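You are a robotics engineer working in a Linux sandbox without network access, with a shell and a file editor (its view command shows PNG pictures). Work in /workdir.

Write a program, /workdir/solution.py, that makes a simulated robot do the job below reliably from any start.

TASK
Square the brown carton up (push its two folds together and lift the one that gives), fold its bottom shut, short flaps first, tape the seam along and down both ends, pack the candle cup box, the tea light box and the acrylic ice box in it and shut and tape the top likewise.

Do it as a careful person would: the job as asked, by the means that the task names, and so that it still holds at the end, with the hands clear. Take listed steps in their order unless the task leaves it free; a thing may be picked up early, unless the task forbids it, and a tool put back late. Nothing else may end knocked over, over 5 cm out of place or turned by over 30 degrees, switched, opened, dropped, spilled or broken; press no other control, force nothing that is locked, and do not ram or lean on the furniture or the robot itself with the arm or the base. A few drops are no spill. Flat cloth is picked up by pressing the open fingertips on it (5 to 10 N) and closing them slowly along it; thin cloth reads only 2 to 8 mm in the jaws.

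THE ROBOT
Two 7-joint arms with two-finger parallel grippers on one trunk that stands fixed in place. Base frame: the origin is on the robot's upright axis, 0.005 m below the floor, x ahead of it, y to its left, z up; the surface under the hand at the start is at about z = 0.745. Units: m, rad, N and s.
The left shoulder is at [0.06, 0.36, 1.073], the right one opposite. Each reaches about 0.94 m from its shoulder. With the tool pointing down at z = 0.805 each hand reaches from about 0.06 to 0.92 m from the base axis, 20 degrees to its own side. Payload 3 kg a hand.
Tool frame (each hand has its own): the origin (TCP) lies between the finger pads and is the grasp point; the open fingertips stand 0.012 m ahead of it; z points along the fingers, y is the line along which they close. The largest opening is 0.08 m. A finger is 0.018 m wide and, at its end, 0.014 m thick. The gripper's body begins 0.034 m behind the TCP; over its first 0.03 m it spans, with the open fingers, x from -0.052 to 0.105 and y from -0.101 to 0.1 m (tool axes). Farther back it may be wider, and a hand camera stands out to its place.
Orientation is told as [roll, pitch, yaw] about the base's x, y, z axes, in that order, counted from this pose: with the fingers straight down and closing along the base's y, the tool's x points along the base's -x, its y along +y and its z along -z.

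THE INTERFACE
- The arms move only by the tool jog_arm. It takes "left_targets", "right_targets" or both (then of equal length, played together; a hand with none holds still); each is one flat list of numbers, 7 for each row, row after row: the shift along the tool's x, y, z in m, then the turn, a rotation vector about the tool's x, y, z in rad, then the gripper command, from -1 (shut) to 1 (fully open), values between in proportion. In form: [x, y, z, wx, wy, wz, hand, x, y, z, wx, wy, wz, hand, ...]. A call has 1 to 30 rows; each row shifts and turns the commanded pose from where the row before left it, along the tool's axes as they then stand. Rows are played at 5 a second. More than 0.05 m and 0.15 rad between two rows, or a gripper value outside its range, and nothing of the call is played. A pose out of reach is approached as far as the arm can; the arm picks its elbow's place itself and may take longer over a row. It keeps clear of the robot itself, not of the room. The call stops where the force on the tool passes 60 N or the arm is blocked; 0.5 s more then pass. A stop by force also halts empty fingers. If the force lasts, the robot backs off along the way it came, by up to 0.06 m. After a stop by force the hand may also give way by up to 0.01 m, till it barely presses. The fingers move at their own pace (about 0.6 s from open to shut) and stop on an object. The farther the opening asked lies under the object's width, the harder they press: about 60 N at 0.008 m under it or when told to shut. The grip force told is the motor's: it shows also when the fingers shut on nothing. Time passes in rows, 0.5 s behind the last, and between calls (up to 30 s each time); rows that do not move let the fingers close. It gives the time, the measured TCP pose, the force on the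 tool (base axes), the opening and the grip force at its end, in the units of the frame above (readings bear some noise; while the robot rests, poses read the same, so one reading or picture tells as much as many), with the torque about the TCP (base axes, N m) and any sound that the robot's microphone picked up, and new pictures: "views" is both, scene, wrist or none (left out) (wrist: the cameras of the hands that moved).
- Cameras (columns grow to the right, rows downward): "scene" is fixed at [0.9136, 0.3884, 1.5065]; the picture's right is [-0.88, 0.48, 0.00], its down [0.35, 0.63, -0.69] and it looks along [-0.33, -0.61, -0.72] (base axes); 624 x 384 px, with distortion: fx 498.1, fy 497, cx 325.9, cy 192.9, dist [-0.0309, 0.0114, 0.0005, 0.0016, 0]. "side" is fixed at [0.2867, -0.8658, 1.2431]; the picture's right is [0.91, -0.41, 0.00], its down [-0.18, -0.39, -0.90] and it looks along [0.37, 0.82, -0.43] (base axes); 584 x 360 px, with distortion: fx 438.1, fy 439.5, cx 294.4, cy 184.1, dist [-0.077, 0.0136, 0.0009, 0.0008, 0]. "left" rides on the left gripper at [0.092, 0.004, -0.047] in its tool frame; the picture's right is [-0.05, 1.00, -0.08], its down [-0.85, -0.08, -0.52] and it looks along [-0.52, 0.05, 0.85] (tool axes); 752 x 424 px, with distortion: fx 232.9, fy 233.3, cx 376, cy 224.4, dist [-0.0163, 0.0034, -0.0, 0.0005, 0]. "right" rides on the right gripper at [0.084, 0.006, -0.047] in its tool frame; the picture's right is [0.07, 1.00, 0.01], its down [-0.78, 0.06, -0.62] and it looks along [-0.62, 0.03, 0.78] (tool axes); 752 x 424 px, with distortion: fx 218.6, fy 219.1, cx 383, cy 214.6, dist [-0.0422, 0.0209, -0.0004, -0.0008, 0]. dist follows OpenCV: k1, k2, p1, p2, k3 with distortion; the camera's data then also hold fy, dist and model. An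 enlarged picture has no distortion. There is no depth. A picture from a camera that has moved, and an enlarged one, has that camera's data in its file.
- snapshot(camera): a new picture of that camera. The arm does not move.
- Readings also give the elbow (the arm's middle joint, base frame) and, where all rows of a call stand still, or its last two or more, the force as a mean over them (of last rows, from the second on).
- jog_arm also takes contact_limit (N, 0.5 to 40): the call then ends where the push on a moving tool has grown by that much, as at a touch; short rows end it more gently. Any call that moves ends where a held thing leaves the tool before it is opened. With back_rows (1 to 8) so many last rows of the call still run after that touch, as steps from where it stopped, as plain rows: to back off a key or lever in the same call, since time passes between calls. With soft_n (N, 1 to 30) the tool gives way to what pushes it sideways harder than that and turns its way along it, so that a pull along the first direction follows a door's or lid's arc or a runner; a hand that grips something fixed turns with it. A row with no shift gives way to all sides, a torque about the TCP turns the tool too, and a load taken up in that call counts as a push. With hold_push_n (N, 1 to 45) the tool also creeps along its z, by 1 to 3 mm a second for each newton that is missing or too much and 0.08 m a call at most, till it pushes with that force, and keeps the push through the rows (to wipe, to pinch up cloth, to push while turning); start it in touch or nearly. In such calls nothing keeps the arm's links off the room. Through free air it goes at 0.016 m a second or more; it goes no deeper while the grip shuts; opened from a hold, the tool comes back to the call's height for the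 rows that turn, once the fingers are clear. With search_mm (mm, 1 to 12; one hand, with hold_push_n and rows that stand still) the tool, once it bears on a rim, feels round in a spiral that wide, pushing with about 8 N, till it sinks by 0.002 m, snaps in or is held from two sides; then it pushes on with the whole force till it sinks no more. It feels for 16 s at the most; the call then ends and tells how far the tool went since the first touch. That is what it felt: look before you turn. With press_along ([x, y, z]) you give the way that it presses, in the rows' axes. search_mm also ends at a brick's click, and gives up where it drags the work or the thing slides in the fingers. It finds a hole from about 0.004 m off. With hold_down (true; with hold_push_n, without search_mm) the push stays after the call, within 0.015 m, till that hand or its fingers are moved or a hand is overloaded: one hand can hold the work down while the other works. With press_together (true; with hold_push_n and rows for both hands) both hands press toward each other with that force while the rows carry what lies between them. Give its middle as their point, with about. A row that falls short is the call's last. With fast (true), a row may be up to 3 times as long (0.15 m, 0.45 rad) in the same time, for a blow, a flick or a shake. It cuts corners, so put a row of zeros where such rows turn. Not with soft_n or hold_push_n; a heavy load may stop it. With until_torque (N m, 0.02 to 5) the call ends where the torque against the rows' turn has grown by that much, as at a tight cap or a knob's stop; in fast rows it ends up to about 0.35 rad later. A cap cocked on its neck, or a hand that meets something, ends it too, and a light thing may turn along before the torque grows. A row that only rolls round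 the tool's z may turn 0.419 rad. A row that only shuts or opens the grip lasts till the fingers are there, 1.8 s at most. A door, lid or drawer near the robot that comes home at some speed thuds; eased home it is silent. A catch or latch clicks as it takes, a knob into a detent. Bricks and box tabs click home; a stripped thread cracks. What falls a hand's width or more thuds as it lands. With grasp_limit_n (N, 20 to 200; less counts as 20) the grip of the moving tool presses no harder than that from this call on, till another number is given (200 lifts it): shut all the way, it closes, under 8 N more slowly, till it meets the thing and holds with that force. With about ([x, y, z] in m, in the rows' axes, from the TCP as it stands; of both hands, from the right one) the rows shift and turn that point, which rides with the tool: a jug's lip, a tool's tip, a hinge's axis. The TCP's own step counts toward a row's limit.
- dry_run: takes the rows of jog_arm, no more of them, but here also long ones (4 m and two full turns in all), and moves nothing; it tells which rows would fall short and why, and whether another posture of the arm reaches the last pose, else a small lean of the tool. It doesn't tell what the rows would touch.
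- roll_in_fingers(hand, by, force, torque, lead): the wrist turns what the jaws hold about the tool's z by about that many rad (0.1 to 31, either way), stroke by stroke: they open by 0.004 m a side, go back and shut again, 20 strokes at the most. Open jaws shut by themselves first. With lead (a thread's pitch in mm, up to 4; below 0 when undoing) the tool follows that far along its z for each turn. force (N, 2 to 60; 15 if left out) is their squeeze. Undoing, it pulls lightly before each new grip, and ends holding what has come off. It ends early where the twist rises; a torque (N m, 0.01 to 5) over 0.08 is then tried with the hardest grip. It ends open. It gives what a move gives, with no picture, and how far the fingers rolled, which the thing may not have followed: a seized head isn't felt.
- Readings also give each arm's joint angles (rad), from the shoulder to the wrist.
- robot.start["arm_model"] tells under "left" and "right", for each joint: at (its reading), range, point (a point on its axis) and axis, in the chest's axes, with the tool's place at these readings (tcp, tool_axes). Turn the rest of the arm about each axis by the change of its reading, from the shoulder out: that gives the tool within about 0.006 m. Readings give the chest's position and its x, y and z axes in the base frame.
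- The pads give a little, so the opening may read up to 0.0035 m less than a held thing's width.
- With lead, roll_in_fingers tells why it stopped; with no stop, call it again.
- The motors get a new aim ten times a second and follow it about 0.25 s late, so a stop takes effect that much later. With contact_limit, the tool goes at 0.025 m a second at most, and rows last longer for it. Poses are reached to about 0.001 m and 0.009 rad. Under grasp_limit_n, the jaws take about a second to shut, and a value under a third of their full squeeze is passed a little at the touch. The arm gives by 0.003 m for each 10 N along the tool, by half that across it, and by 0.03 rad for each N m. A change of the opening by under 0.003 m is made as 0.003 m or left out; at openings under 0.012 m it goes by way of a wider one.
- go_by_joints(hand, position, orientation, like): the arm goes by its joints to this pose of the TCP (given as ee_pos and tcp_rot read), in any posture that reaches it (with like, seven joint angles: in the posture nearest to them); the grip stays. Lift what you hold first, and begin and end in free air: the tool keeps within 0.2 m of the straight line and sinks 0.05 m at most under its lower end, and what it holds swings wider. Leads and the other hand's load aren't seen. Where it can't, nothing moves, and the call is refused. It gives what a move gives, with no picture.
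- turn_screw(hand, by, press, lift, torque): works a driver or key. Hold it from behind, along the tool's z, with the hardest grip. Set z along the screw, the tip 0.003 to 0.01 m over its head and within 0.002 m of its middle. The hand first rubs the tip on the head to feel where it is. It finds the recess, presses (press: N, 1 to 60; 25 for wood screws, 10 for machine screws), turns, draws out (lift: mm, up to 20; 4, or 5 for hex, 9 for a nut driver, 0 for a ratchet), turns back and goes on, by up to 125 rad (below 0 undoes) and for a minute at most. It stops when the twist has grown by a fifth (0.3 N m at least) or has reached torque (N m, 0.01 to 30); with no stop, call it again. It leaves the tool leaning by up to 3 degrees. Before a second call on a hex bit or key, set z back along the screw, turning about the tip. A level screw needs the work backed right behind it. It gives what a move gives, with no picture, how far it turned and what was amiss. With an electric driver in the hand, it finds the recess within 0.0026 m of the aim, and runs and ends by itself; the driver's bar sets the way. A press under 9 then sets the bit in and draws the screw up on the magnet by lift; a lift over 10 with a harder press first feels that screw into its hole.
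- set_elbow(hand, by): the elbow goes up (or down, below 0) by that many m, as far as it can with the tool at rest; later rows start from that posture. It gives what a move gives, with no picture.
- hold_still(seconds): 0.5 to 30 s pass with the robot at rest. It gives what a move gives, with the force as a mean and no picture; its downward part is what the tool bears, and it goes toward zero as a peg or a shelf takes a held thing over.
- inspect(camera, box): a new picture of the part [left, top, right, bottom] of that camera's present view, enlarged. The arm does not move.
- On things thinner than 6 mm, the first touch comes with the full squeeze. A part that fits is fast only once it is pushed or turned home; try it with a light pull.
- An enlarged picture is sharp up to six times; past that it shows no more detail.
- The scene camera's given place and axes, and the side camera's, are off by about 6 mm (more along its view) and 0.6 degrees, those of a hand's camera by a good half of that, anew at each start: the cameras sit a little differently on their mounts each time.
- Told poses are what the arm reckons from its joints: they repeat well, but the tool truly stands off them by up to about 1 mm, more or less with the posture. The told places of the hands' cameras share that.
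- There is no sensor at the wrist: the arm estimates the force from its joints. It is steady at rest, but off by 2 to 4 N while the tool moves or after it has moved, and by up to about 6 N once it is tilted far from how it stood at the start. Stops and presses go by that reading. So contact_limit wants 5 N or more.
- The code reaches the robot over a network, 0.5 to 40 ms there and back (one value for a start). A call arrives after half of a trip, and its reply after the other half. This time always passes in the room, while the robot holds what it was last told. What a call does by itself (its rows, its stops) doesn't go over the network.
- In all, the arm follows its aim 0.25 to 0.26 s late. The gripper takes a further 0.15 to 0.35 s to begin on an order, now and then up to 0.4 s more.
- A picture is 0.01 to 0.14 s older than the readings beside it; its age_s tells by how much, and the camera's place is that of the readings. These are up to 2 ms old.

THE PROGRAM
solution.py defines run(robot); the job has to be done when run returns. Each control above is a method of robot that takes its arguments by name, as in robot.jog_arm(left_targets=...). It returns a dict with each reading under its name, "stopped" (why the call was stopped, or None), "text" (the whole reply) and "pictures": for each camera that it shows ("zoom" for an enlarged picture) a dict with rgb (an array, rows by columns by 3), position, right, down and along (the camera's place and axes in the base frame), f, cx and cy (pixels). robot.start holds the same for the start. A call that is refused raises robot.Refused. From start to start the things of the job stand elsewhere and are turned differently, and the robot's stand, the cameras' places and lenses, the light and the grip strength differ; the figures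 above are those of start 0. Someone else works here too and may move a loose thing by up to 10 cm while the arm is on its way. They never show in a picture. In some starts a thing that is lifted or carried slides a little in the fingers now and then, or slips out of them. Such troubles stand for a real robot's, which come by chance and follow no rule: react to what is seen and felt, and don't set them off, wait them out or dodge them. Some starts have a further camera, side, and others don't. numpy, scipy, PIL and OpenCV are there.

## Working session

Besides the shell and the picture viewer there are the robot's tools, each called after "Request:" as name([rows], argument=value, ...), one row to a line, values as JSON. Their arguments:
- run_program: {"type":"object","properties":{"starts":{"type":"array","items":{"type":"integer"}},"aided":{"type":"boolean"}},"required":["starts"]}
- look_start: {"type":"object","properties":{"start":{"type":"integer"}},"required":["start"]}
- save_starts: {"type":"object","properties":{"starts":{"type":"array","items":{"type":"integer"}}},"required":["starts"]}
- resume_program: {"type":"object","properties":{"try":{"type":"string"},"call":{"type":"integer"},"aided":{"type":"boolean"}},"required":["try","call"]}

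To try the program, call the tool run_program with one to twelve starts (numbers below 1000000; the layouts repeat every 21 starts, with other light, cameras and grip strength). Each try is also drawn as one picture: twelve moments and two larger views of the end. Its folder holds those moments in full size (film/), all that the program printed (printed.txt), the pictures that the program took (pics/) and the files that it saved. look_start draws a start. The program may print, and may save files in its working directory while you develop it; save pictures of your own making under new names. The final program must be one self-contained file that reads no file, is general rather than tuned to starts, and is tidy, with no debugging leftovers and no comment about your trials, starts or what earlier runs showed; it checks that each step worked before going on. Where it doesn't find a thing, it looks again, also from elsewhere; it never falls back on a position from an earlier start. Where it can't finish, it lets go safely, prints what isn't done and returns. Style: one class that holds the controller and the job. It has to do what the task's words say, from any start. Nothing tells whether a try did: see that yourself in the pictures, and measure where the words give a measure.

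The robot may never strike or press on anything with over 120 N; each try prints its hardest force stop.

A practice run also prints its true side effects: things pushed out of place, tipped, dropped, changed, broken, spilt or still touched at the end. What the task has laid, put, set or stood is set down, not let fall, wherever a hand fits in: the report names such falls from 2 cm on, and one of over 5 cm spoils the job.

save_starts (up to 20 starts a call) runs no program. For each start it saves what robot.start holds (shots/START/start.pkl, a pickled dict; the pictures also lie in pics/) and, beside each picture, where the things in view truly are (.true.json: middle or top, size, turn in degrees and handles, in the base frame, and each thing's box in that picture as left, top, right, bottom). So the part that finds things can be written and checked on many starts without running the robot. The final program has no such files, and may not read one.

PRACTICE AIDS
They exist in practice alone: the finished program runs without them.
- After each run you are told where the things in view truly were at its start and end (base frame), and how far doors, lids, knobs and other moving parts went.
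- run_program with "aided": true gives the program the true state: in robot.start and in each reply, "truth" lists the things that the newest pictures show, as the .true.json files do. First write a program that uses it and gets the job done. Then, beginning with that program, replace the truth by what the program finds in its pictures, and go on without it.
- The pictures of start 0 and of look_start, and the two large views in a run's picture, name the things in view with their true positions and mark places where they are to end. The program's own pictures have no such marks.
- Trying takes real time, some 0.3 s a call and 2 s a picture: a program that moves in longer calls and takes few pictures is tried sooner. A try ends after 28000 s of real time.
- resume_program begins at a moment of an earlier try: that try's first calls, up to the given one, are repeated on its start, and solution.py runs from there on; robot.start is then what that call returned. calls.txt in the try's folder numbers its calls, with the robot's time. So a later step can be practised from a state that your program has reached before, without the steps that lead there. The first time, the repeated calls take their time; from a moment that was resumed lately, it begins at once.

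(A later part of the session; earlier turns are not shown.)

```bash
cd /workdir && cat src/e_handle.py
```

```text
    # ------------------------------------------------------------------ handling things

    def tow(self, hand, pose, item, steps):
        self.move({hand: pose}, speed=0.05, contact_limit=8)
        require(length(self.pose(hand)[0] - pose[0]) < 0.004, "the fingers met something beside the " + item.name)
        self.follow({hand: [(None, None, jaws(0.068 / -pose[1][2, 2] - 0.002) if pose[2] == OPEN else SHUT)] * 6})
        self.log("towing", self.gap(hand), self.reading[hand + "_finger_force"], self.pose(hand)[0] - pose[0])
        self.follow({hand: [carried(pose[:2], item, step) for step in steps]}, speed=0.07, spin=0.4)
        self.settle([hand], pose[2])

    def drag(self, hand, pose, item, steps):
        self.move({hand: raised(pose, 0.006)}, speed=0.08)
        require(not self.move({hand: raised(pose, -0.012)}, speed=0.012, contact_limit=6),
                "the fingers do not meet the " + item.name)
        self.follow({hand: [carried(self.aim[hand], item, step) for step in steps[:1] * 5 + steps]}, speed=0.07, spin=0.4,
                    hold_push_n={"carton": 16, "tape gun": 11}.get(item.name, 7), press_along=(-UP @ pose[1]).tolist())
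        self.aim[hand] = self.pose(hand)

    def way_to_slide(self, steps, blocks):
        """The means, the hand and its pose that bring a thing along most easily, and the steps that they reach."""
        item, options = steps[0], []
        for draw, ways, bias in ((self.tow, tows(item), 0), (self.drag, presses(item), 12)):
            for hand, pose in ways:
                poses = [carried(pose, item, step) for step in steps]
                count = max(2, len([*takewhile(lambda there: strain(hand, *there[:2]) < 0.993, poses)]))
                effort = max(toil(hand, there, blocks) for there in poses[:count]) + 50 * (strain(hand, *pose[:2]) > 0.993)
                options.append((effort + bias + 5 * pose[1][2, 2] - 2 * count, draw, hand, pose, steps[:count]))
        return min(options, key=first)[1:]

    def slide(self, item, goal):
        """Draws a thing over the table toward a goal, in the fingers or under their pressing tips."""
        blocks = blocks_of(self.others(item))
        draw, hand, pose, steps = self.way_to_slide(between(item, goal), blocks)
        least = min(room(hand, carried(pose, item, step), blocks) for step in steps)
        require(least > (-0.04 if self.carton.lying else -0.01), "the %s cannot be got at" % item.name)
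        self.make_way(hand)
        self.approach(item, {hand: back_from(pose, 0.05)})
        draw(hand, pose, item, steps)
        self.log("slid", least)
        self.withdraw([hand], 0.04)
        item.middle, item.yaw = steps[-1].middle, steps[-1].yaw
        self.find(item)

    def take(self, item, goals, pitches=PITCHES):
        """Grips a thing in the way that suits both its place and one of its goals, and lifts it. Returns that goal."""
        blocks = blocks_of(self.others(item))
        _, hand, pose, goal = min([(toil(hand, pose, blocks) + toil(hand, carried(pose, item, goal), blocks), hand, pose, goal)
                                   for hand, pose in grips(item, pitches) for goal in goals], key=first)
        self.make_way(hand)
        self.approach(item, {hand: raised(pose, 0.05)})
        require(self.move({hand: pose}, speed=0.05, contact_limit=8), "the fingers met something beside the " + item.name)
        self.close_on(hand, item)
        position, axes = self.pose(hand)
        offset = axes.T @ (item.middle - position) * [1, 0, 1]
        self.load = SimpleNamespace(hand=hand, item=item, offset=offset, axes=pose[1].T @ axes_of(item))
        self.shift([hand], UP * 0.06, speed=0.08)
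        self.check_load()
        return goal

    def close_on(self, hand, item):
        """Grips the gun with full force. A box, whichever face it lies on, is squeezed no more than it can spring back."""
        if item is self.gun:
            return self.follow({hand: [(None, None, SHUT)] * 6})
        for box in laid(item, item.middle[2] - item.size[2] / 2):
            self.follow({hand: [(None, None, jaws(box.size[1] - 0.0033))] * 6})
            if self.squeezes(hand):
                return vars(item).update(vars(box))

    def squeezes(self, hand):
        return self.reading[hand + "_finger_force"] > 3

    def load_width(self):
        return HANDLE if self.load.item is self.gun else self.load.item.size[1]

    def has_load(self):
        return abs(self.gap(self.load.hand) - self.load_width()) < 0.005 and self.squeezes(self.load.hand)

    def check_load(self):
        require(self.has_load(), "the %s is not in the fingers" % self.load.item.name)

    def look_at_load(self, hand, droops=(0,)):
        """Sees with a hand's camera how the held thing sits between the fingers, where it may have drooped by such angles."""
        load, views, found = self.load, self.look([hand]), []
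        self.check_load()
        position, axes = self.pose(load.hand)
        for droop in droops:
            seen = changed(load.item, middle=position + axes @ load.offset, frame=axes @ load.axes, yaw=0.0, pitch=droop)
            knobs = [(seen, "middle", seen.frame[:, axis] * 0.004) for axis in (0, 2)] + [(seen, "pitch", 5.0)]
            found.append((fit(views, [seen], knobs, span=40), seen))
        support, seen = max(found, key=first)
        self.log("load", seen, support)
        if support > 0.35:
            load.offset, load.axes = axes.T @ (seen.middle - position), axes.T @ axes_of(seen)

    def holding(self, goal):
        """The pose of the hand that brings the held thing to a goal."""
        axes = axes_of(goal) @ self.load.axes.T
        return goal.middle - axes @ self.load.offset, axes

    def set_down(self, goal, over=0.02, slack=0.008):
        """Lowers the held thing to a goal, feeling its way from so high over it, and lets it go."""
        hand, item = self.load.hand, self.load.item
        self.travel({hand: raised(self.holding(goal), over + 0.04)})
        self.look_at_load(hand)
        pose = self.holding(goal)
        self.move({hand: raised(pose, over + 0.03)}, {hand: raised(pose, over)}, speed=0.08)
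        self.follow({hand: [raised(pose, height) for height in np.linspace(0.006, -0.002, 5)]}, speed=0.05, contact_limit=7)
        self.log("lowered", self.pose(hand)[0] - pose[0])
        self.check_load()
        require(self.pose(hand)[0][2] - pose[0][2] < slack, "the %s does not go down" % item.name)
        self.settle([hand], jaws(self.load_width() + 0.009))
        item.middle, item.yaw, self.load = goal.middle, goal.yaw, None
        self.withdraw([hand], 0.035, speed=0.05)
        self.shift([hand], UP * over)

    def bring(self, item, goal):
        """Lifts a thing to a goal if one grip suits both places, or else slides it toward there."""
        blocks = blocks_of(self.others(item))
        if any(room(hand, carried(pose, item, goal), blocks) > 0.002 for hand, pose in self.free_grips(item)):
            self.set_down(self.take(item, [goal]))
        else:
            self.slide(item, goal)

    def uncover(self, item, pitches):
        """Shifts the squared carton where that leaves room to grip a thing. Returns whether it did."""
        shift = self.uncovering(item, pitches) if self.squared else None
        if shift is not None:
            self.bring_carton(self.carton.middle + shift)
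        return shift is not None

    def clear_away(self, item, busy, pitches=PITCHES):
        """Brings a thing out of the busy points' way and to where it can be gripped."""
        if not self.free_grips(item):
            self.uncover(item, PITCHES)
        self.find(item)
        for _ in range(6):
            if self.free_grips(item, pitches) and clearance(busy, blocks_of([item])) > 0.008:
                return
            needed = pitches if self.free_grips(item) else PITCHES
            if self.free_grips(item) and (spot := self.free_spot(item, busy, pitches)):
                self.bring(item, spot)
            elif self.uncover(item, needed):
                self.find(item)
            else:
                self.bring(item, self.within_grasp(item, self.others(item), needed))
        raise RuntimeError("the %s stays in the way" % item.name)

    def make_room(self, busy):
        """Clears the boxes from the busy points, first those that are free to grip."""
        boxes = [box for box in self.boxes if clearance(busy, blocks_of([box])) < 0.012]
        while boxes:
            boxes.sort(key=lambda box: not self.free_grips(box))
            self.clear_away(boxes.pop(0), busy)

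    def way_of_gun(self, *fixed):
        """The room that it takes to draw the tape gun within reach past these things."""
        gun = self.gun
        if most_room(grips(gun, PITCHES), 0, blocks_of([self.leaflet])) > 0.002:
            return taken_up([dict(grips(gun, PITCHES))], [])
        steps = between(gun, self.within_grasp(gun, fixed))
        _, hand, pose, _ = self.way_to_slide(steps, blocks_of(fixed))
        return taken_up([{hand: carried(pose, gun, step)} for step in steps], steps)

    def make_room_to_open(self):
        self.plan_work()
        work = self.work
        work.flat, work.room_to_open = self.plan_opening()
        work.gun_way = self.way_of_gun(self.leaflet, changed(work.flat, angle=35.0))
        busy = np.r_[work.room_to_open, taken_up([], between(self.carton, work.flat))]
        self.make_room(busy)
        if clearance(work.place[None] + UP * self.gun.middle[2], blocks_of([self.gun])) < 0.15:
            self.clear_away(self.gun, busy)

    def fetch_gun(self):
        """Draws the tape gun within reach while the carton still lies low under the forearm."""
        if not self.free_grips(self.gun):
            self.make_room(np.r_[self.work.room_to_open, self.way_of_gun(self.leaflet, self.carton)])
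            self.clear_away(self.gun, taken_up([dict(raising(self.carton, 0.04))], []))
            self.find(self.carton)
        self.work.gun, self.work.gun_way = self.gun, NOWHERE

    def make_room_to_tape(self):
        self.make_room(np.r_[self.work.room_ahead, taken_up([dict(grips(self.gun, PITCHES))], [])])

    def put_gun_back(self):
        gun, home = self.gun, self.gun_home
        for distance in (0.02, 0.03, 0.034, 0.037, 0.04):
            self.find(gun)
            if near(gun, home, distance, 500 * distance):
                return
            self.bring(gun, home)
        raise RuntimeError("the tape gun is not in its place")
```

```bash
cd /workdir && cat src/a_head.py src/b_motion.py
```

```text
"""Erects a flat carton, tapes its bottom, packs three boxes into it and tapes its top."""
import re
from contextlib import suppress
from itertools import islice, product, takewhile
from types import SimpleNamespace

import cv2
import numpy as np
from scipy.optimize import minimize
from scipy.spatial.transform import Rotation

X, Y, UP = np.eye(3)
DOWN = np.diag([-1.0, 1.0, -1.0])
NOWHERE = np.zeros((0, 3))
HANDS = ("left", "right")
SIDE = {"left": 1.0, "right": -1.0}
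OTHER = {"left": "right", "right": "left"}
OPEN, SHUT = 1.0, -1.0
ARM, TABLE = 0.715, 0.743
ATTEMPTS = 5
REST = [0.0, -0.3, 0.0, 2.4, 0.0, 1.0, 0.0]
# Where the left hand looks round from: x, y, z, turn inward and tilt. The right hand mirrors it.
SURVEY = ((0.48, 0.2, 1.16, 0, -12), (0.72, 0.25, 1.1, 0, 0), (0.6, 0.17, 1.13, 85, -8), (0.6, 0.14, 1.13, 165, -15))

# The carton, in metres: wall lengths, hinge heights over its middle, flaps.
LENGTH, WIDTH, BOARD = 0.19, 0.135, 0.0035
LONG_HINGE, SHORT_HINGE, FLAP = 0.0503, 0.046, 0.0675
TO_FLAP_TIPS, TO_SHUT_FACE = 0.119, 0.0538
FLAT = 2.0
# Opening it: the angle between its walls, how far the hands press past the folds, and the lean of each hand.
OPENING = ((FLAT, -0.02, 10, 20), (FLAT, 0, 10, 20), (FLAT, 0.018, 10, 20), (6, 0.018, 10, 20), (15, 0.012, 10, 20),
           (30, 0.007, 10, 20), (45, 0.005, 12, 25), (60, 0.001, 25, 30), (72, 0.001, 31, 30), (83, 0.001, 31, 30))
# Pushing a flap: its fold, how far from its hinge it is touched, and the hand's lean.
# The pads meet the flap squarely as long as they can: slanted, they slip, and the light carton slides away.
PUSHING = ((-62, 0.05, 62), (-25, 0.044, 84), (0, 0.044, 84), (15, 0.043, 74), (30, 0.043, 62), (45, 0.0385, 57),
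           (60, 0.03, 57), (90, 0.027, 57), (105, 0.024, 57), (130, 0.021, 55))
# The roller's outermost places: along the seam, over the carton's middle, and the slope of the gun.
TAPE_CORNERS = ((0.14, 0.1, 10), (0.14, 0.007, 10), (-0.085, 0.062, -45), (-0.12, 0.064, -65), (-0.11, 0.005, -65))

BOXES = {
    "candle cup box": (0.115, 0.052, 0.042),
    "tea light box": (0.12, 0.042, 0.038),
    "acrylic ice box": (0.075, 0.05, 0.04),
}
# Where each goes, along the carton from its middle and over the table, and the roll and the pitch of the hand that
# sets it there: rolled, the hand dips deeper into the opening.
PACKING = {
    "candle cup box": (0.0365, 0.042, 15, 12),
    "tea light box": (-0.0365, 0.043, -15, 12),
    "acrylic ice box": (0.025, 0.0705, 0, 0),
}
# The leans along a box with which a hand may grip it.
PITCHES = (0, -22, 22)

# Colours, as Lab's a and b over its lightness.
TINTS = {"candle cup box": (0.0, 0.0), "tea light box": (-0.26, -0.14), "acrylic ice box": (0.33, -0.39),
         "tape gun": (0.68, 0.47), "leaflet": (0.0, 0.05)}
CELL = 0.003
SETTING, SQUEEZE, ROLLING_FORCE, HANDLE = 7, 0.005, 5, 0.022

# Points over a hand's body, camera and neck in the tool frame, and over the end of a forearm from the wrist's joint.
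HAND = np.array([*product((-0.045, 0.03), (-0.101, -0.05, 0, 0.05, 0.101), (-0.034, -0.07, -0.11)),
                 *product((0.074, 0.111), (-0.022, 0.022), (-0.05, -0.086)),
                 *((*rim, z) for rim in ((0.06, 0), (0, 0.06), (-0.06, 0), (0, -0.06)) for z in (-0.16, -0.2, -0.24, -0.29))])
FOREARM = np.array([*product((0.04, -0.05, -0.14), (-0.045, 0.04, 0.125), (-0.04, 0.04))])
# The camera and the edges of a fingertip in the tool frame; three places on the tape gun, from where it is gripped.
CAMERA = np.array([0.088, 0.0, -0.047])
FINGERTIP = np.array([[0.0065, 0, 0.012], [-0.0065, 0, 0.012], [0.009, 0, 0.0095], [-0.009, 0, 0.0095]])
ROLL_TOP = np.array([0.074, 0.0275, 0.0245])
ROLLER = np.array([0.1807, -0.0327, 0.0])
SIDE_PLATE = np.array([0.14, -0.01, -0.029])


def require(condition, complaint):
    if not condition:
        raise RuntimeError(complaint)


def first(entry):
    return entry[0]


# ---------------------------------------------------------------------- geometry

def length(v):
    return np.linalg.norm(v, axis=-1)


def unit(v):
    return v / length(v)[..., None]


def cos(degrees):
    return np.cos(np.radians(degrees))


def sin(degrees):
    return np.sin(np.radians(degrees))


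def wrap(degrees, period=360):
    return (degrees + period / 2) % period - period / 2


def heading(degrees):
    return np.array([cos(degrees), sin(degrees), 0.0])


def bearing(v):
    return np.degrees(np.arctan2(v @ Y, v @ X))


def turn(axis, degrees):
    return Rotation.from_rotvec(np.radians(degrees) * np.asarray(axis, float)).as_matrix()


def frame(z, x):
    """The axes whose z is given and whose x lies nearest to the given one."""
    z = unit(z)
    x = unit(x - z * (x @ z))
    return np.column_stack([x, np.cross(z, x), z])


def slant(out, degrees):
    """The upright, leant toward `out`."""
    return UP * cos(degrees) + out * sin(degrees)


def lean(out, degrees):
    """A tool that points down, its wrist and its camera leant toward `out`."""
    return frame(-slant(out, degrees), slant(out, degrees + 90))


def touching(point, normal, axes):
    """The tool position at which the fingertips touch a plane at `point`."""
    tip = axes[:, 2] * 0.012
    return point - tip + normal * (tip @ normal - min(FINGERTIP @ axes.T @ normal))


def jaws(opening):
    return float(np.clip(opening / 0.04 - 1, -1, 1))


def back_from(pose, distance):
    return (pose[0] - pose[1][:, 2] * distance, *pose[1:])


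def raised(pose, height):
    return (pose[0] + UP * height, *pose[1:])


def alike(pose, other):
    return length(pose[0] - other[0]) < 0.02 and Rotation.from_matrix(pose[1].T @ other[1]).magnitude() < 0.15


# ---------------------------------------------------------------------- the arms

def shoulder(hand):
    return np.array([0.06, 0.36 * SIDE[hand], 1.073])


def nearer_hands(item):
    return sorted(HANDS, key=lambda hand: length(shoulder(hand) - item.middle))


def wrist(hand, position, axes):
    """Where the wrist's joint stands from the shoulder."""
    flange = position - axes[:, 2] * 0.21 - shoulder(hand)
    return flange - 0.088 * unit(flange - axes[:, 2] * (flange @ axes[:, 2:]))


def middle_roll(hand, position):
    return bearing(position - shoulder(hand)) - 45 * SIDE[hand]


def roll_of(hand, position, axes):
    """By how many degrees the tool is rolled from the middle of the wrist's range."""
    return wrap(bearing(np.cross(axes[:, 1], UP) - axes[:, 0]) - middle_roll(hand, position))


def swing_and_roll(hand, position, axes, before):
    """Splits an orientation into a tilt and a roll that stays in the wrist's range, or close to the roll before."""
    normal = np.cross(-UP, axes[:, 2])
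    tilt = normal / max(np.linalg.norm(normal), 1e-9) * np.arccos(np.clip(-axes[2, 2], -1, 1))
    roll = np.radians(middle_roll(hand, position) + roll_of(hand, position, axes))
    step = wrap(roll - before, 2 * np.pi)
    return np.r_[tilt, before + step if abs(step) < 0.4 else roll]


def forearm(joint):
    """The direction of the forearm that brings the wrist's joint to its place."""
    reach = length(joint)[..., None]
    slope = np.arcsin(joint[..., 2:] / reach) - np.arccos(np.minimum((reach + 0.0476 / reach) / 0.786, 1)) - 0.21
    return unit(joint * [1, 1, 0]) * np.cos(slope) + UP * np.sin(slope)


def strain(hand, position, axes):
    """How near a pose comes to the other hand's home or to an end of the reach, the wrist's bend or its roll. 1 is the end."""
    joint = wrist(hand, position, axes)
    reach, sideways = length(joint) / ARM, unit(np.cross(UP, joint))
    bend = np.cross(forearm(joint), sideways) @ axes[:, 2] - (sideways @ axes[:, 2]) ** 2
    roll = abs(roll_of(hand, position, axes)) / (190 + 32 * axes[2, 2])
    across = 0.73 - SIDE[hand] * (position - axes[:, 2] * 0.1) @ Y
    return np.max([across, reach, 1.24 - reach, 0.78 + 0.4 * bend, 0.7 + 0.3 * roll], axis=0)


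def arm_points(hand, position, axes, grip=OPEN):
    """Points over the outside of a hand and its forearm, the twelve of the fingers first."""
    fingers = [(x, side * (0.02 * (grip + 1) + y), z) for side in (-1, 1) for x in (-0.009, 0.009)
               for y, z in ((0, 0.012), (0.014, 0.012), (0.02, -0.012))]
    joint = wrist(hand, position, axes)
    ahead = forearm(joint)
    hinge = unit(np.cross(ahead, axes[:, 2]))
    strut = (shoulder(hand) + joint)[..., None, :] + FOREARM @ np.stack([ahead, hinge, np.cross(ahead, hinge)], axis=-2)
    return np.concatenate([position[..., None, :] + np.r_[fingers, HAND] @ axes.T, strut], axis=-2)


class CartonJob:
    """Drives the two arms through the whole job."""

    def __init__(self, robot):
        self.robot = robot
        self.reading = robot.start
        self.aim = {hand: self.pose(hand) for hand in HANDS}
        self.grip = {hand: OPEN for hand in HANDS}
        self.wound = {hand: 0.0 for hand in HANDS}
        self.mounts = {hand: SimpleNamespace(error=np.zeros(6)) for hand in HANDS}
        self.table, self.table_edges = TABLE, []
        self.carton = self.gun = self.leaflet = None
        self.boxes = []
        self.work = self.gun_home = self.load = self.slipped = self.roller = None
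        self.holding_down = self.squared = False

    # ------------------------------------------------------------------ moving

    def pose(self, hand):
        axes = Rotation.from_euler("xyz", self.reading[hand + "_tcp_rot"]).as_matrix() @ DOWN
        return np.array(self.reading[hand + "_ee_pos"]), axes

    def force(self, hand):
        return np.array(self.reading[hand + "_ft_force"])

    def gap(self, hand):
        return self.reading[hand + "_finger_gap"]

    def twist(self, hand):
        return abs(self.reading[hand + "_joint angles"][2])

    def by_leaflet(self, hand, pose):
        return clearance(arm_points(hand, *pose), blocks_of([self.leaflet])) < 0.025

    def rows(self, goals, speed, spin):
        """Divides the ways through the goals, (position, axes, grip) for each hand, into rows."""
        now = {hand: (*self.aim[hand], self.grip[hand]) for hand in goals}
        rows = {hand: [] for hand in goals}
        for stage in zip(*goals.values()):
            legs, count = {}, 1
            for hand, goal in zip(goals, stage):
                start = now[hand]
                goal = tuple(goal) + (None,) * (3 - len(goal))
                end = now[hand] = tuple(a if b is None else b for a, b in zip(start, goal))
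                first = swing_and_roll(hand, *start[:2], self.wound[hand])
                last = swing_and_roll(hand, *end[:2], first[3])
                self.wound[hand] = last[3]
                angle = np.linalg.norm((last - first)[:3]) + abs(last[3] - first[3])
                pace = min(speed, 0.06) if self.by_leaflet(hand, start) or self.by_leaflet(hand, end) else speed
                count = max(count, int(np.ceil(max(length(end[0] - start[0]) / pace, angle / spin) / 0.2)))
                legs[hand] = start[0], end[0], first, last, end[2]
            for hand, (here, there, first, last, grip) in legs.items():
                for share in np.arange(1, count + 1) / count:
                    angles = first + (last - first) * share
                    axes = Rotation.from_rotvec(angles[:3]) * Rotation.from_rotvec(UP * angles[3])
                    rows[hand].append((here + (there - here) * share, axes.as_matrix() @ DOWN, grip))
        return rows

    def targets(self, hand, rows):
        position, axes = self.aim[hand]
        numbers = []
        for there, to_axes, grip in rows:
            numbers += [*axes.T @ (there - position), *Rotation.from_matrix(axes.T @ to_axes).as_rotvec(), grip]
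            position, axes = there, to_axes
        return [float(number) for number in numbers]

    def follow(self, goals, speed=0.22, spin=0.7, **options):
        """Moves the hands through their goals. Returns False where a touch ended the move. After a jolt that barely
        reached the force limit, the move goes on once."""
        rows, jolted = self.rows(goals, speed, spin), False
        while all(rows.values()):
            targets = {hand + "_targets": self.targets(hand, rows[hand][:30]) for hand in rows}
            self.reading = self.robot.jog_arm(**targets, **options)
            stopped, short = self.reading["stopped"], re.search(r"out of reach.*?row (\d+)", self.reading["text"])
            jolt = not jolted and re.search(r"row (\d+).*its limit at 6[01] N", stopped or "")
            played = int((jolt or short or (0, 30))[1])
            wanted = {hand: rows[hand][:played][-1] for hand in rows}
            rows = {hand: [wanted[hand]] * bool(jolt) + rows[hand][played:] for hand in rows}
            for hand, row in wanted.items():
                self.aim[hand], self.grip[hand] = self.pose(hand) if stopped or short else row[:2], row[2]
            if stopped and not jolt:
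                require("contact_limit" in options, stopped)
                return False
            require(not short or all(alike(row, self.aim[hand]) for hand, row in wanted.items()), "a pose was out of reach")
            if jolt or short:
                rows, jolted = self.rows(rows, 1.1 * speed, 0.72), jolted or jolt
        return True

    def move(self, *stages, **options):
        """Moves the hands together through stages, each a goal for every hand."""
        return self.follow({hand: [stage[hand] for stage in stages] for hand in stages[0]}, **options)

    def shift(self, hands, by, **options):
        return self.move({hand: (self.aim[hand][0] + by,) for hand in hands}, **options)

    def withdraw(self, hands, distance, speed=0.1):
        self.move({hand: back_from(self.aim[hand], distance) for hand in hands}, speed=speed)

    def settle(self, hands=HANDS, grip=None, **options):
        """Lets the hands rest, so that their forces read true, and sets their fingers."""
        self.follow({hand: [(None, None, grip)] * 3 for hand in hands}, **options)

    def wait(self, seconds):
        self.reading = self.robot.hold_still(seconds=seconds)

    def above(self, hand, position, axes):
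        """A place over all things on the table, as nearly above a pose as the arm reaches."""
        position = np.r_[position[:2], max(position[2], self.table + 0.32)]
        while np.linalg.norm(wrist(hand, position, axes)) > 0.97 * ARM:
            position = position + unit((shoulder(hand) - position) * [1, 1, 0]) * 0.005
        return position

    def travel(self, goals):
        """Goes up, over and down to goals in free air. What the hands then lack is made up in the next move."""
        ways = {hand: [(self.above(hand, *self.aim[hand]),), (self.above(hand, *goal[:2]), *goal[1:]), goal, goal]
                for hand, goal in goals.items()}
        there = all(length(goal[0] - self.aim[hand][0]) < 0.005 for hand, goal in goals.items())
        self.follow({hand: way[2 * there:] for hand, way in ways.items()})
        self.aim.update({hand: self.pose(hand) for hand in goals})

    def home(self, *hands):
        """Brings hands aside, and unwinds an arm whose shoulder has twisted on the way."""
        goals = {hand: (np.array([0.45, 0.56 * SIDE[hand] - 0.04, self.table + 0.33]), DOWN) for hand in hands}
        try:
            if not all(alike(self.aim[hand], goals[hand]) for hand in hands):
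                self.travel(goals)
        except RuntimeError as trouble:
            require(all(self.aim[hand][0][2] > self.table + 0.25 for hand in hands), trouble)
        for hand, goal in goals.items():
            if self.twist(hand) > 0.6 or not alike(self.aim[hand], goal):
                with suppress(self.robot.Refused):
                    self.reading = self.robot.go_by_joints(hand=hand, position=goal[0].tolist(), orientation=[0, 0, 0], like=REST)
                self.aim[hand] = self.pose(hand)

    def make_way(self, hand):
        if not self.holding_down:
            self.home(OTHER[hand])
```

```bash
cd /workdir && cat src/j_job.py src/x_aid.py dev/sum.sh dev/lg.sh
```

```text
    # ------------------------------------------------------------------ the job

    def recover(self):
        """Lets go, sets down what is held and brings the hands clear."""
        self.aim, self.holding_down = {hand: self.pose(hand) for hand in HANDS}, False
        load = self.load
        if load and not self.has_load():
            self.load, self.slipped = None, load.item
            load.item.middle = np.r_[self.aim[load.hand][0][:2], load.item.middle[2]]
        free = [hand for hand in HANDS if not self.load or hand != load.hand]
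        self.settle(free, OPEN)
        with suppress(RuntimeError):
            self.withdraw(free, 0.03)
        self.home(*free)
        if self.load:
            self.home(load.hand)
            self.set_down(changed(load.item))
            self.home(load.hand)

    def insist(self, step, *arguments):
        """Takes a step; where that fails, lets go, looks again and takes it anew."""
        for attempt in range(1, ATTEMPTS + 1):
            try:
                if self.work and attempt > 1:
                    self.find(self.carton) if self.carton.lying else self.find_carton()
                    if self.squared and step != self.pack:
                        self.restore_carton()
                return step(*arguments)
            except (RuntimeError, self.robot.Refused) as trouble:
                print("Trouble:", trouble)
                self.log("trouble")
                self.recover()
                if attempt == ATTEMPTS:
                    raise

    def parts(self):
        long_flaps = [(self.trap_short_flaps,), (self.swivel, True), (self.fold_last_flap,)]
        return [
            ("finding the things and making room", [(self.survey,), (self.make_room_to_open,)]),
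            ("squaring the carton up", [(self.open_up,), (self.fetch_gun,), (self.stand_up,), (self.shear,)]),
            ("folding the bottom shut", [(self.fold_short_flaps, 130), *long_flaps]),
            ("taping the bottom", [(self.make_room_to_tape,), (self.tape,)]),
            ("turning the carton over", [(self.turn_over,), (self.splay, True), (self.swivel, False), (self.splay, False)]),
            *(("packing the " + name, [(self.pack, name), (self.find_carton,)]) for name in PACKING),
            ("folding the top shut", [(self.restore_carton,), (self.fold_short_flaps, 105), *long_flaps]),
            ("taping the top", [(self.tape,)]),
            ("putting the tape gun back", [(self.put_gun_back,), (self.home, *HANDS)]),
        ]

    def run(self):
        parts = self.parts()
        try:
            while parts:
                for step in parts[0][1]:
                    self.insist(*step)
                parts.pop(0)
            print("The carton is packed, shut and taped.")
        except (RuntimeError, self.robot.Refused) as trouble:
            print("Stopped (%s). Not done: %s, and all that follows it." % (trouble, parts[0][0]))


import pickle, os, sys, traceback, zlib, base64
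np.set_printoptions(precision=4, suppress=True, linewidth=200)


class Counter:
    def __init__(s, robot, base):
        s.robot, s.n, s.start, s.Refused, s.truth = robot, base, robot.start, robot.Refused, {}
        s.take(robot.start)
    def take(s, o):
        t = o.get('truth') or []
        t = {x['name']: x for x in (t.get('things', []) if isinstance(t, dict) else t)}
        if o.get('pictures') or 'last' not in s.__dict__: s.last = t; s.truth.update(t)
        return o
    def __getattr__(s, k):
        def call(**kw):
            o = s.take(getattr(s.robot, k)(**kw))
            s.n += 1
            if k == 'jog_arm':
                odd = [l[:160] for l in o['text'].split('\n') if not l.startswith(('time', 'left_', 'right_', 'chest', 'left joints allow', 'right joints allow', 'stops so far'))]
                odd = [l[:28] if 'as much as was asked' in l else l for l in odd if 'icture' not in l]
                if odd: say('  [%d]' % s.n, odd, *[np.round(o[h + '_joint angles'], 1) for h in HANDS if 'reach' in o['text'] and h + ' hand out' in o['text']])
            return o
        return call


def panel_centres(th, fl):
    w = np.array([np.cos(th), 0, np.sin(th)]); S, T, N = np.eye(3); m = np.array([np.sin(th), 0, -np.cos(th)])
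    o = N * 0.00175; W = {'front': (o, N, 0.0503), 'back': (o + w * WIDTH, -N, 0.0503), 'left': (o - S * LENGTH / 2 + w * WIDTH / 2, m, 0.046), 'right': (o + S * LENGTH / 2 + w * WIDTH / 2, -m, 0.046)}
    out = {}
    for k, (c, i, h) in W.items():
        out['brown carton' if k == 'front' else 'brown carton %s wall' % k] = c - i * 0.00175
        for e, sg in (('top', 1), ('bottom', -1)):
            n = 'brown carton %s %s flap' % (k, e); a = np.radians(fl.get(n, 0))
            out[n] = c + T * sg * (h + 0.0342 * np.cos(a)) + i * (0.0342 * np.sin(a) - 0.00175)
    return out


class Aided(CartonJob):
    snaps = True
    def true_state(s, cams=('scene', 'side')):
        r = s.robot
        if cams: r.truth = {k: v for k, v in r.truth.items() if 'carton' not in k}
        for c in cams:
            try: r.snapshot(camera=c)
            except r.Refused: pass
        t = r.truth if cams else r.last; fl = {k: v['now'] for k, v in t.items() if 'flap' in k}
        th = [t[k]['now'] for k in ('brown carton left wall', 'brown carton right wall') if k in t] + [180 - t[k]['now'] for k in ('brown carton back wall',) if k in t]
        th = np.radians((th + [88.88])[0]); M = panel_centres(th, fl); K = [k for k in M if k in t]
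        if len(K) < 3: return None
        A = np.array([M[k] for k in K]); B = np.array([t[k]['centre'] for k in K])
        R = Rotation.align_vectors(B - B.mean(0), A - A.mean(0))[0].as_matrix(); o = B.mean(0) - R @ A.mean(0)
        mid = o + R @ (np.array([np.cos(th), 0, np.sin(th)]) * WIDTH / 2 + [0, 0, 0.00175])
        return SimpleNamespace(middle=mid, R=R, origin=o + R[:, 2] * 0.00175, angle=np.degrees(th), flaps=fl, yaw=bearing(R[:, 0]))
    def told(s, c):
        return '' if c is None else 'th %.1f %s mid %s yaw %.1f T %s' % (c.angle, ' '.join('%s%s=%.0f' % (k.split()[2][0], k.split()[3][0], v) for k, v in sorted(c.flaps.items(), key=lambda a: a[0].split()[3] + a[0]) if abs(v) > 2), np.round(c.middle, 3), c.yaw, np.round(c.R[:, 1], 2))
    def off(s, i):
        if i.name == 'carton':
            c = s.true_state(())
            if c is None: return 'at %s %.1f ang %.1f' % (np.round(i.middle, 3), i.yaw, i.angle)
            return 'off %s yaw %.1f ang %.1f' % (np.round((i.middle - (c.origin if i.lying else c.middle)) * 1000), wrap(i.yaw - c.yaw, 180), i.angle)
        t = s.robot.last.get('red tape gun' if i.name == 'tape gun' else i.name)
        if not t: return 'at %s %.1f' % (np.round(i.middle, 3), i.yaw)
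        m = np.array(t['centre']) - (i.name == 'tape gun') * (heading(t['yaw']) * 0.037 + heading(t['yaw'] + 90) * 0.0168)
        return 'off %s yaw %.1f' % (np.round((i.middle - m) * 1000), wrap(bearing(axes_of(i)[:, 0]) - t['yaw'], 180))
    def log(s, tag, *a):
        if tag == 'approach': txt = '%s %s | there %s | gain %.2f support %.2f' % (a[0].name, s.off(a[0]), s.off(a[1]), a[3], a[4])
        elif tag == 'found': txt = '%s %s support %.2f' % (a[0].name, s.off(a[0]), a[1])
        elif tag == 'load': txt = '%s %s pitch %.1f shift %s support %.2f gap %.4f %.0f N' % (a[0].name, s.off(a[0]), a[0].pitch, np.round(1000 * (s.pose(s.load.hand)[1].T @ (a[0].middle - s.pose(s.load.hand)[0]) - s.load.offset), 1), a[1], s.gap(s.load.hand), s.reading[s.load.hand + '_finger_force'])
        elif tag == 'carton': txt = '%s folds %s || %s' % (s.off(s.carton), np.round(s.carton.folds), s.told(s.true_state(())))
        elif tag == 'work': txt = '%s %s %s' % (s.work.place, s.work.yaws, np.round(a, 2))
        elif tag == 'roll': txt = '%s %s R%s L%s' % (np.round(s.roller, 4), s.roller_place(), s.force('right'), s.force('left'))
        else: txt = '%s L%s R%s | %s' % (' '.join(str(np.round(x, 4)) for x in a), s.force('left'), s.force('right'), s.told(s.true_state()) if s.snaps else '')
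        say('%d %s: %s' % (s.robot.n, tag, txt), *['twist %s %.2f' % (h, s.twist(h)) for h in HANDS if s.twist(h) > 0.6 and tag in ('found', 'approach', 'trouble')])
    def look(s, hands=HANDS):
        views = CartonJob.look(s, hands)
        pics = [{**v.picture, 'hand': h, 'rgb': cv2.imencode('.png', v.picture['rgb'])[1]} for v, h in zip(views, hands)]
        if s.work: pickle.dump(dict(pics=pics, truth=s.robot.last, state=s.state()), open('look_%d.pkl' % s.robot.n, 'wb'))
        return views
    def state(s):
        return {k: v for k, v in s.__dict__.items() if k not in ('robot', 'reading', 'skip', 'until')}
    done, skip, until = 0, 0, 99
    def insist(s, step, *a):
        if s.skip: s.skip -= 1; return
        if s.done >= s.until: raise RuntimeError('until')
        CartonJob.insist(s, step, *a); s.done += 1
        pickle.dump(s.state(), open('state_%d.pkl' % s.robot.n, 'wb'))
        say('== %d step %d %s t=%.0f' % (s.robot.n, s.done, step.__name__, s.reading['time']))
    def recover(s):
        say('TROUBLE ' + ' < '.join('%s:%d' % (f.name, f.lineno) for f in traceback.extract_tb(sys.exc_info()[2])[:0:-1]), sys.exc_info()[1])
        if not s.robot.retry: raise RuntimeError('no retry')
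        CartonJob.recover(s)


def say(*a):
    with open('log.txt', 'a') as f: print(*a, file=f)


def begin(robot, retry=False):
    j = Aided(Counter(robot, BASE)); j.robot.retry = retry; j.snaps = bool(robot.start.get('truth')) or BASE > 0
    if STATE: j.__dict__.update(pickle.loads(zlib.decompress(base64.b64decode(STATE)))); j.skip = j.done
    return j
def zoom(s, cam, P, rad):
    pic = s.robot.snapshot(camera=cam)['pictures'][cam]; d = P - pic['position']; z = d @ pic['along']
    u, v, r = pic['cx'] + pic['f'] * (d @ pic['right']) / z, pic['cy'] + pic['f'] * (d @ pic['down']) / z, rad / z * pic['f']
    H, W = pic['rgb'].shape[:2]
    s.robot.inspect(camera=cam, box=[int(max(0, u - r * W / H)), int(max(0, v - r)), int(min(W, u + r * W / H)), int(min(H, v + r))])
_print = print
def print(*a, **k):
    if not (a and isinstance(a[0], str) and a[0] == 'Trouble:'): _print(*a, **k)
def guarded(job):
    try: job.run()
    except Exception as e: say('CRASH', traceback.format_exc()); print('CRASH', repr(e))
#!/bin/bash
# usage: sum.sh run
for d in /workdir/runs/$1_start*; do echo "# $(basename $d) $(grep '^==' $d/log.txt | tail -1) | $(tail -1 $d/printed.txt | cut -c1-90)"; awk '/^==/{s=$4+1} /trouble:/{n=$1} /^TROUBLE/{print "  step " s " call " n ": " substr($0,9,230)}' $d/log.txt | sed 's/require:[0-9]* < //; s/:[0-9][0-9][0-9]*//g'; done
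#!/bin/bash
# usage: lg.sh run_startN from to [width]
awk -v a=$2 -v b=$3 '{n=$1; if(n=="==")n=$2; gsub(/[][]/,"",n)} n+0>=a && n+0<=b' /workdir/runs/$1/log.txt | sed 's/; the commanded pose.*//; s/, approached as far as the arm can//; s/ (1 is at the shoulder)//g; s/  */ /g; s/ T \[.*//' | cut -c1-${4:-220}
```

```bash
cd /workdir && grep -l crack runs/*/log.txt runs/*/printed.txt runs/*/calls.txt 2>/dev/null | tr '\n' ' '; echo; ls runs/101_start76; ls runs | wc -l; ls old | head -50; du -sh runs
```

```text
runs/061_start14/log.txt runs/062_start14/log.txt runs/075_start15/log.txt runs/084_start24/log.txt runs/084_start50/log.txt runs/086_start50/log.txt runs/087_start50/log.txt runs/088_start15/log.txt runs/088_start24/log.txt runs/088_start50/log.txt runs/088_start58/log.txt runs/101_start76/log.txt runs/101_start78/log.txt runs/085_start50/printed.txt runs/092_start58/printed.txt runs/093_start58/printed.txt 
calls.txt
film
film.png
log.txt
look_14.pkl
look_17.pkl
look_28.pkl
look_31.pkl
look_34.pkl
look_44.pkl
look_47.pkl
look_49.pkl
look_60.pkl
look_63.pkl
look_66.pkl
look_77.pkl
look_80.pkl
look_82.pkl
look_90.pkl
look_92.pkl
pics
printed.txt
solution.py
state_12.pkl
216
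e_flaps.py
f_tape.py
g_pack.py
9.8G	runs
```

```bash
cd /workdir && sed -n 1,400p src/g_flaps.py
```

```text
    # ------------------------------------------------------------------ flaps

    def shut_on_flaps(self, hands, lift=0.0):
        self.settle(hands, SHUT)
        self.shift(hands, UP * lift)
        require(all(0.0012 < self.gap(hand) < 0.006 for hand in hands), "a flap is not in the fingers")

    def pinch(self, flaps, splay, tilt):
        """Takes hold of flaps that are splayed so far, and brings them to the hands' tilt."""
        poses = {hand: (*on_flap(*flap, splay, tilt), jaws(0.026 + 0.001 * abs(tilt - splay))) for hand, flap in flaps.items()}
        self.approach(self.carton, {hand: back_from(pose, 0.07) for hand, pose in poses.items()})
        self.move(poses, speed=0.08)
        self.move({hand: (*on_flap(*flap, tilt), jaws(0.02)) for hand, flap in flaps.items()}, speed=0.05)
        self.shut_on_flaps(flaps)

    def let_go(self, hands, opening=0.04):
        self.settle(hands, jaws(opening))
        self.withdraw(hands, 0.06)

    def splay(self, long):
        """Bends two opposite flaps outward till they stay there."""
        flaps, folds = held_flaps(self.carton, long), self.carton.folds[int(long)::2]
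        if max(folds) < -25:
            return
        self.pinch(flaps, 0, 35 if long else 22)
        stages = (45, 0), (60, 0.01), (75, 0.03), (90, 0.05), (107, 0.08), (90, 0.06), (70, 0.03), (55, 0.01), (55, 0.001)
        self.move(*(bending(flaps, *stage) for stage in stages), speed=0.1, spin=0.5)
        self.carton.folds[int(long)::2] = -52
        self.let_go(HANDS)
        self.find_carton()
        require(max(self.carton.folds[int(long)::2]) < -25, "the flaps do not stay out")

    def swivel(self, long):
        """Turns the carton till its long or its short walls face the hands."""
        by = wrap(self.work.yaws[long] - self.carton.yaw + 60, 180) - 60
        self.draw_by_flap(changed(self.carton, middle=self.work.place + UP * self.carton.middle[2], yaw=self.carton.yaw + by))

    def draw_by_flap(self, goal):
        """Slides and turns the carton to a goal by its near flap."""
        carton = self.carton
        flaps, splay = swivelling(carton, goal.middle, goal.yaw - carton.yaw), -carton.folds[flap_index(carton, near_flap(carton))]
        tilt = np.clip(splay, 0, 20)
        self.make_way("left")
        self.pinch({"left": flaps[0]}, splay, tilt)
        self.move(*(bending({"left": flap}, tilt, 0.001) for flap in flaps), speed=0.08, spin=0.5)
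        vars(carton).update(vars(goal))
        self.let_go(["left"])
        self.find_carton()
        require(near(carton, goal, 0.02, 6), "the carton does not follow")

    def push_in(self, outs, deepest):
        """Pushes flaps in, and holds them till their creases have set."""
        self.move(pushing(self.carton, outs, -62), speed=0.1)
        self.move(*(pushing(self.carton, outs, fold) for fold in np.linspace(-55, deepest, 20)), speed=0.045)
        self.log("pushed")
        self.wait(SETTING)
        self.move(*(pushing(self.carton, outs, fold) for fold in (90, 75, 60, 45)), speed=0.04)
        self.withdraw(outs, 0.06)

    def fold_short_flaps(self, deepest):
        """Folds both at once, so that each hand holds the carton against the other."""
        carton, outs = self.carton, sides(self.carton, False)
        self.approach(carton, pushing(carton, outs, -62, 0.05))
        self.push_in(outs, deepest)
        carton.folds[::2] = deepest / 2
        self.find_carton()
        require(min(carton.folds[::2]) > 35, "a short flap stands up again")

    def fold_last_flap(self):
        """One hand holds the carton down by its folded long flap while the other one pushes the second in."""
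        carton, outs = self.carton, sides(self.carton, True)
        pusher, holder = sorted(HANDS, key=lambda hand: carton.folds[flap_index(carton, outs[hand])])
        down, flap = pressing(carton, outs[holder], outs[holder]), {pusher: outs[pusher]}
        self.approach(carton, {holder: raised(down[0], 0.03), **pushing(carton, flap, -62, 0.05)})
        self.follow({holder: down}, speed=0.05)
        self.push_in(flap, 100)
        self.follow({holder: down[::-1]}, speed=0.04)
        carton.folds[1::2] = 50
        self.find_carton()
        require(min(carton.folds[1::2]) > 30, "a long flap stands up again")

    def trap_short_flaps(self):
        """The right hand holds the short flaps shut while the left one rolls the far long flap over them. Then the
        right one presses that flap home, so that it keeps them down."""
        carton, out = self.carton, far_side(self.carton)
        index = flap_index(carton, out)
        rest = min(carton.folds[index], 45)
        before = trapping(carton, rest, 0.07, 0.04)
        self.approach(carton, {**before, "left": (*raised(before["left"], 0.05), jaws(0.036))})
        self.move(before, trapping(carton, rest, 0.07), speed=0.08)
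        self.shut_on_flaps(["left"])
        self.move(*(trapping(carton, fold, -0.003) for fold in np.linspace(rest, 40, 10)), trapping(carton, 45, 0.02),
                  trapping(carton, 58, 0.06), speed=0.06, spin=0.5)
        down = pressing(carton, out, -out)
        self.follow({"right": [raised(down[1], 0.025), down[1]]}, speed=0.06)
        self.let_go(["left"], 0.014)
        self.log("handed over")
        self.follow({"right": down[2:]}, speed=0.04)
        self.wait(SETTING)
        self.follow({"right": down[::-1]}, speed=0.04)
        carton.folds[::2], carton.folds[index] = 85, 50
        self.find_carton()
        require(carton.folds[index] > 30, "the long flap does not stay over the short ones")

    def clasp(self, turned, height, lift):
        """Takes the carton between the fingertips of both hands, and lifts it."""
        carton, outs = self.carton, sides(self.carton, True)
        self.approach(carton, {hand: (carton.middle + slant(out, 35) * 0.22, lean(out, 25), OPEN) for hand, out in outs.items()})
        self.move(*(clasping(carton, height + over, turned, -away) for over, away in ((0.17, 0.06), (0.06, 0.04), (0, 0.03))))
        self.settle()
        self.aim = {hand: self.pose(hand) for hand in HANDS}
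        free = self.force("left") - self.force("right")
        self.move(clasping(carton, height, turned, SQUEEZE), speed=0.04)
        self.move(clasping(carton, height + lift, turned, SQUEEZE), speed=0.07)
        self.log("clasped", (self.force("left") - self.force("right") - free) @ outs["left"])
        require((self.force("left") - self.force("right") - free) @ outs["left"] > 5, "the carton is not clasped")

    def bring_carton(self, place):
        """Brings the squared carton to a place, turned as the work wants it."""
        carton, long = self.carton, abs(wrap(self.carton.yaw, 180)) < 45
        goal = changed(carton, middle=np.r_[place[:2], carton.middle[2]], yaw=carton.yaw + wrap(self.work.yaws[long] - carton.yaw, 180))
        if near(carton, goal, 0.02, 6):
            return
        if min(carton.folds) < 20:
            return self.draw_by_flap(goal)
        turned = 2 * carton.lower_fold
        self.clasp(turned, 0.02, 0.015)
        self.move(*(clasping(step, 0.035, turned, SQUEEZE) for step in between(carton, goal)),
                  *(clasping(goal, 0.021, turned, squeeze) for squeeze in (SQUEEZE, -0.03)), speed=0.05, spin=0.3)
        self.move(clasping(goal, 0.19, turned, -0.06))
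        vars(carton).update(vars(goal))
        self.find_carton()

    def restore_carton(self):
        self.bring_carton(self.work.place)

    def turn_over(self):
        """Turns the carton between both hands onto its shut bottom."""
        carton = changed(self.carton)
        if carton.lower_fold:
            return
        self.clasp(0, 0, 0.06)
        self.move(*(clasping(carton, 0.06, turned, SQUEEZE) for turned in range(6, 181, 6)),
                  clasping(carton, -0.035, 180, SQUEEZE), speed=0.07)
        self.move(clasping(carton, -0.05, 180, SQUEEZE), speed=0.025, contact_limit=8)
        self.log("turned")
        vars(self.carton).update(vars(self.standing(carton.middle, carton.yaw, True)))
        self.work.room_ahead = NOWHERE
        self.move(clasping(carton, -0.047, 180, -0.03), speed=0.06)
        self.move(clasping(carton, 0.17, 180, -0.06))
        self.find_carton()

    def shows_inside(self, box):
        views, carton = self.find(self.carton), self.carton
        return tinted(views, changed(box, middle=carton.middle, yaw=carton.yaw, size=(LENGTH, WIDTH, 2 * SHORT_HINGE))) > 0.08

    def set_in(self, box):
        """Sets a box crosswise into the carton, at any depth that lets the flaps shut."""
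        offset, height, roll, *pitches = PACKING[box.name]
        self.clear_away(box, self.work.room_ahead, pitches)
        along = heading(wrap(self.carton.yaw - 90, 180) + 90)
        middle = np.r_[(self.carton.middle + along * offset)[:2], self.table + height]
        goals = [changed(box, middle=middle, yaw=bearing(along) + by, frame=turn(np.cross(along, UP), roll)) for by in (90, -90)]
        goal, over = self.take(box, goals, pitches), 0.095 if roll else 0.06
        self.approach(self.carton, {self.load.hand: raised(self.holding(goal), over + 0.04)})
        self.set_down(goal, over, slack=0.08 - height)

    def pack(self, name):
        """Packs a box, unless an attempt that was cut short has left it in the carton."""
        box = next(box for box in self.boxes if box.name == name)
        if not ((box is self.slipped or near(box, self.carton, 0.06, 360)) and self.shows_inside(box)):
            self.set_in(box)
        self.boxes = [other for other in self.boxes if other is not box]
```

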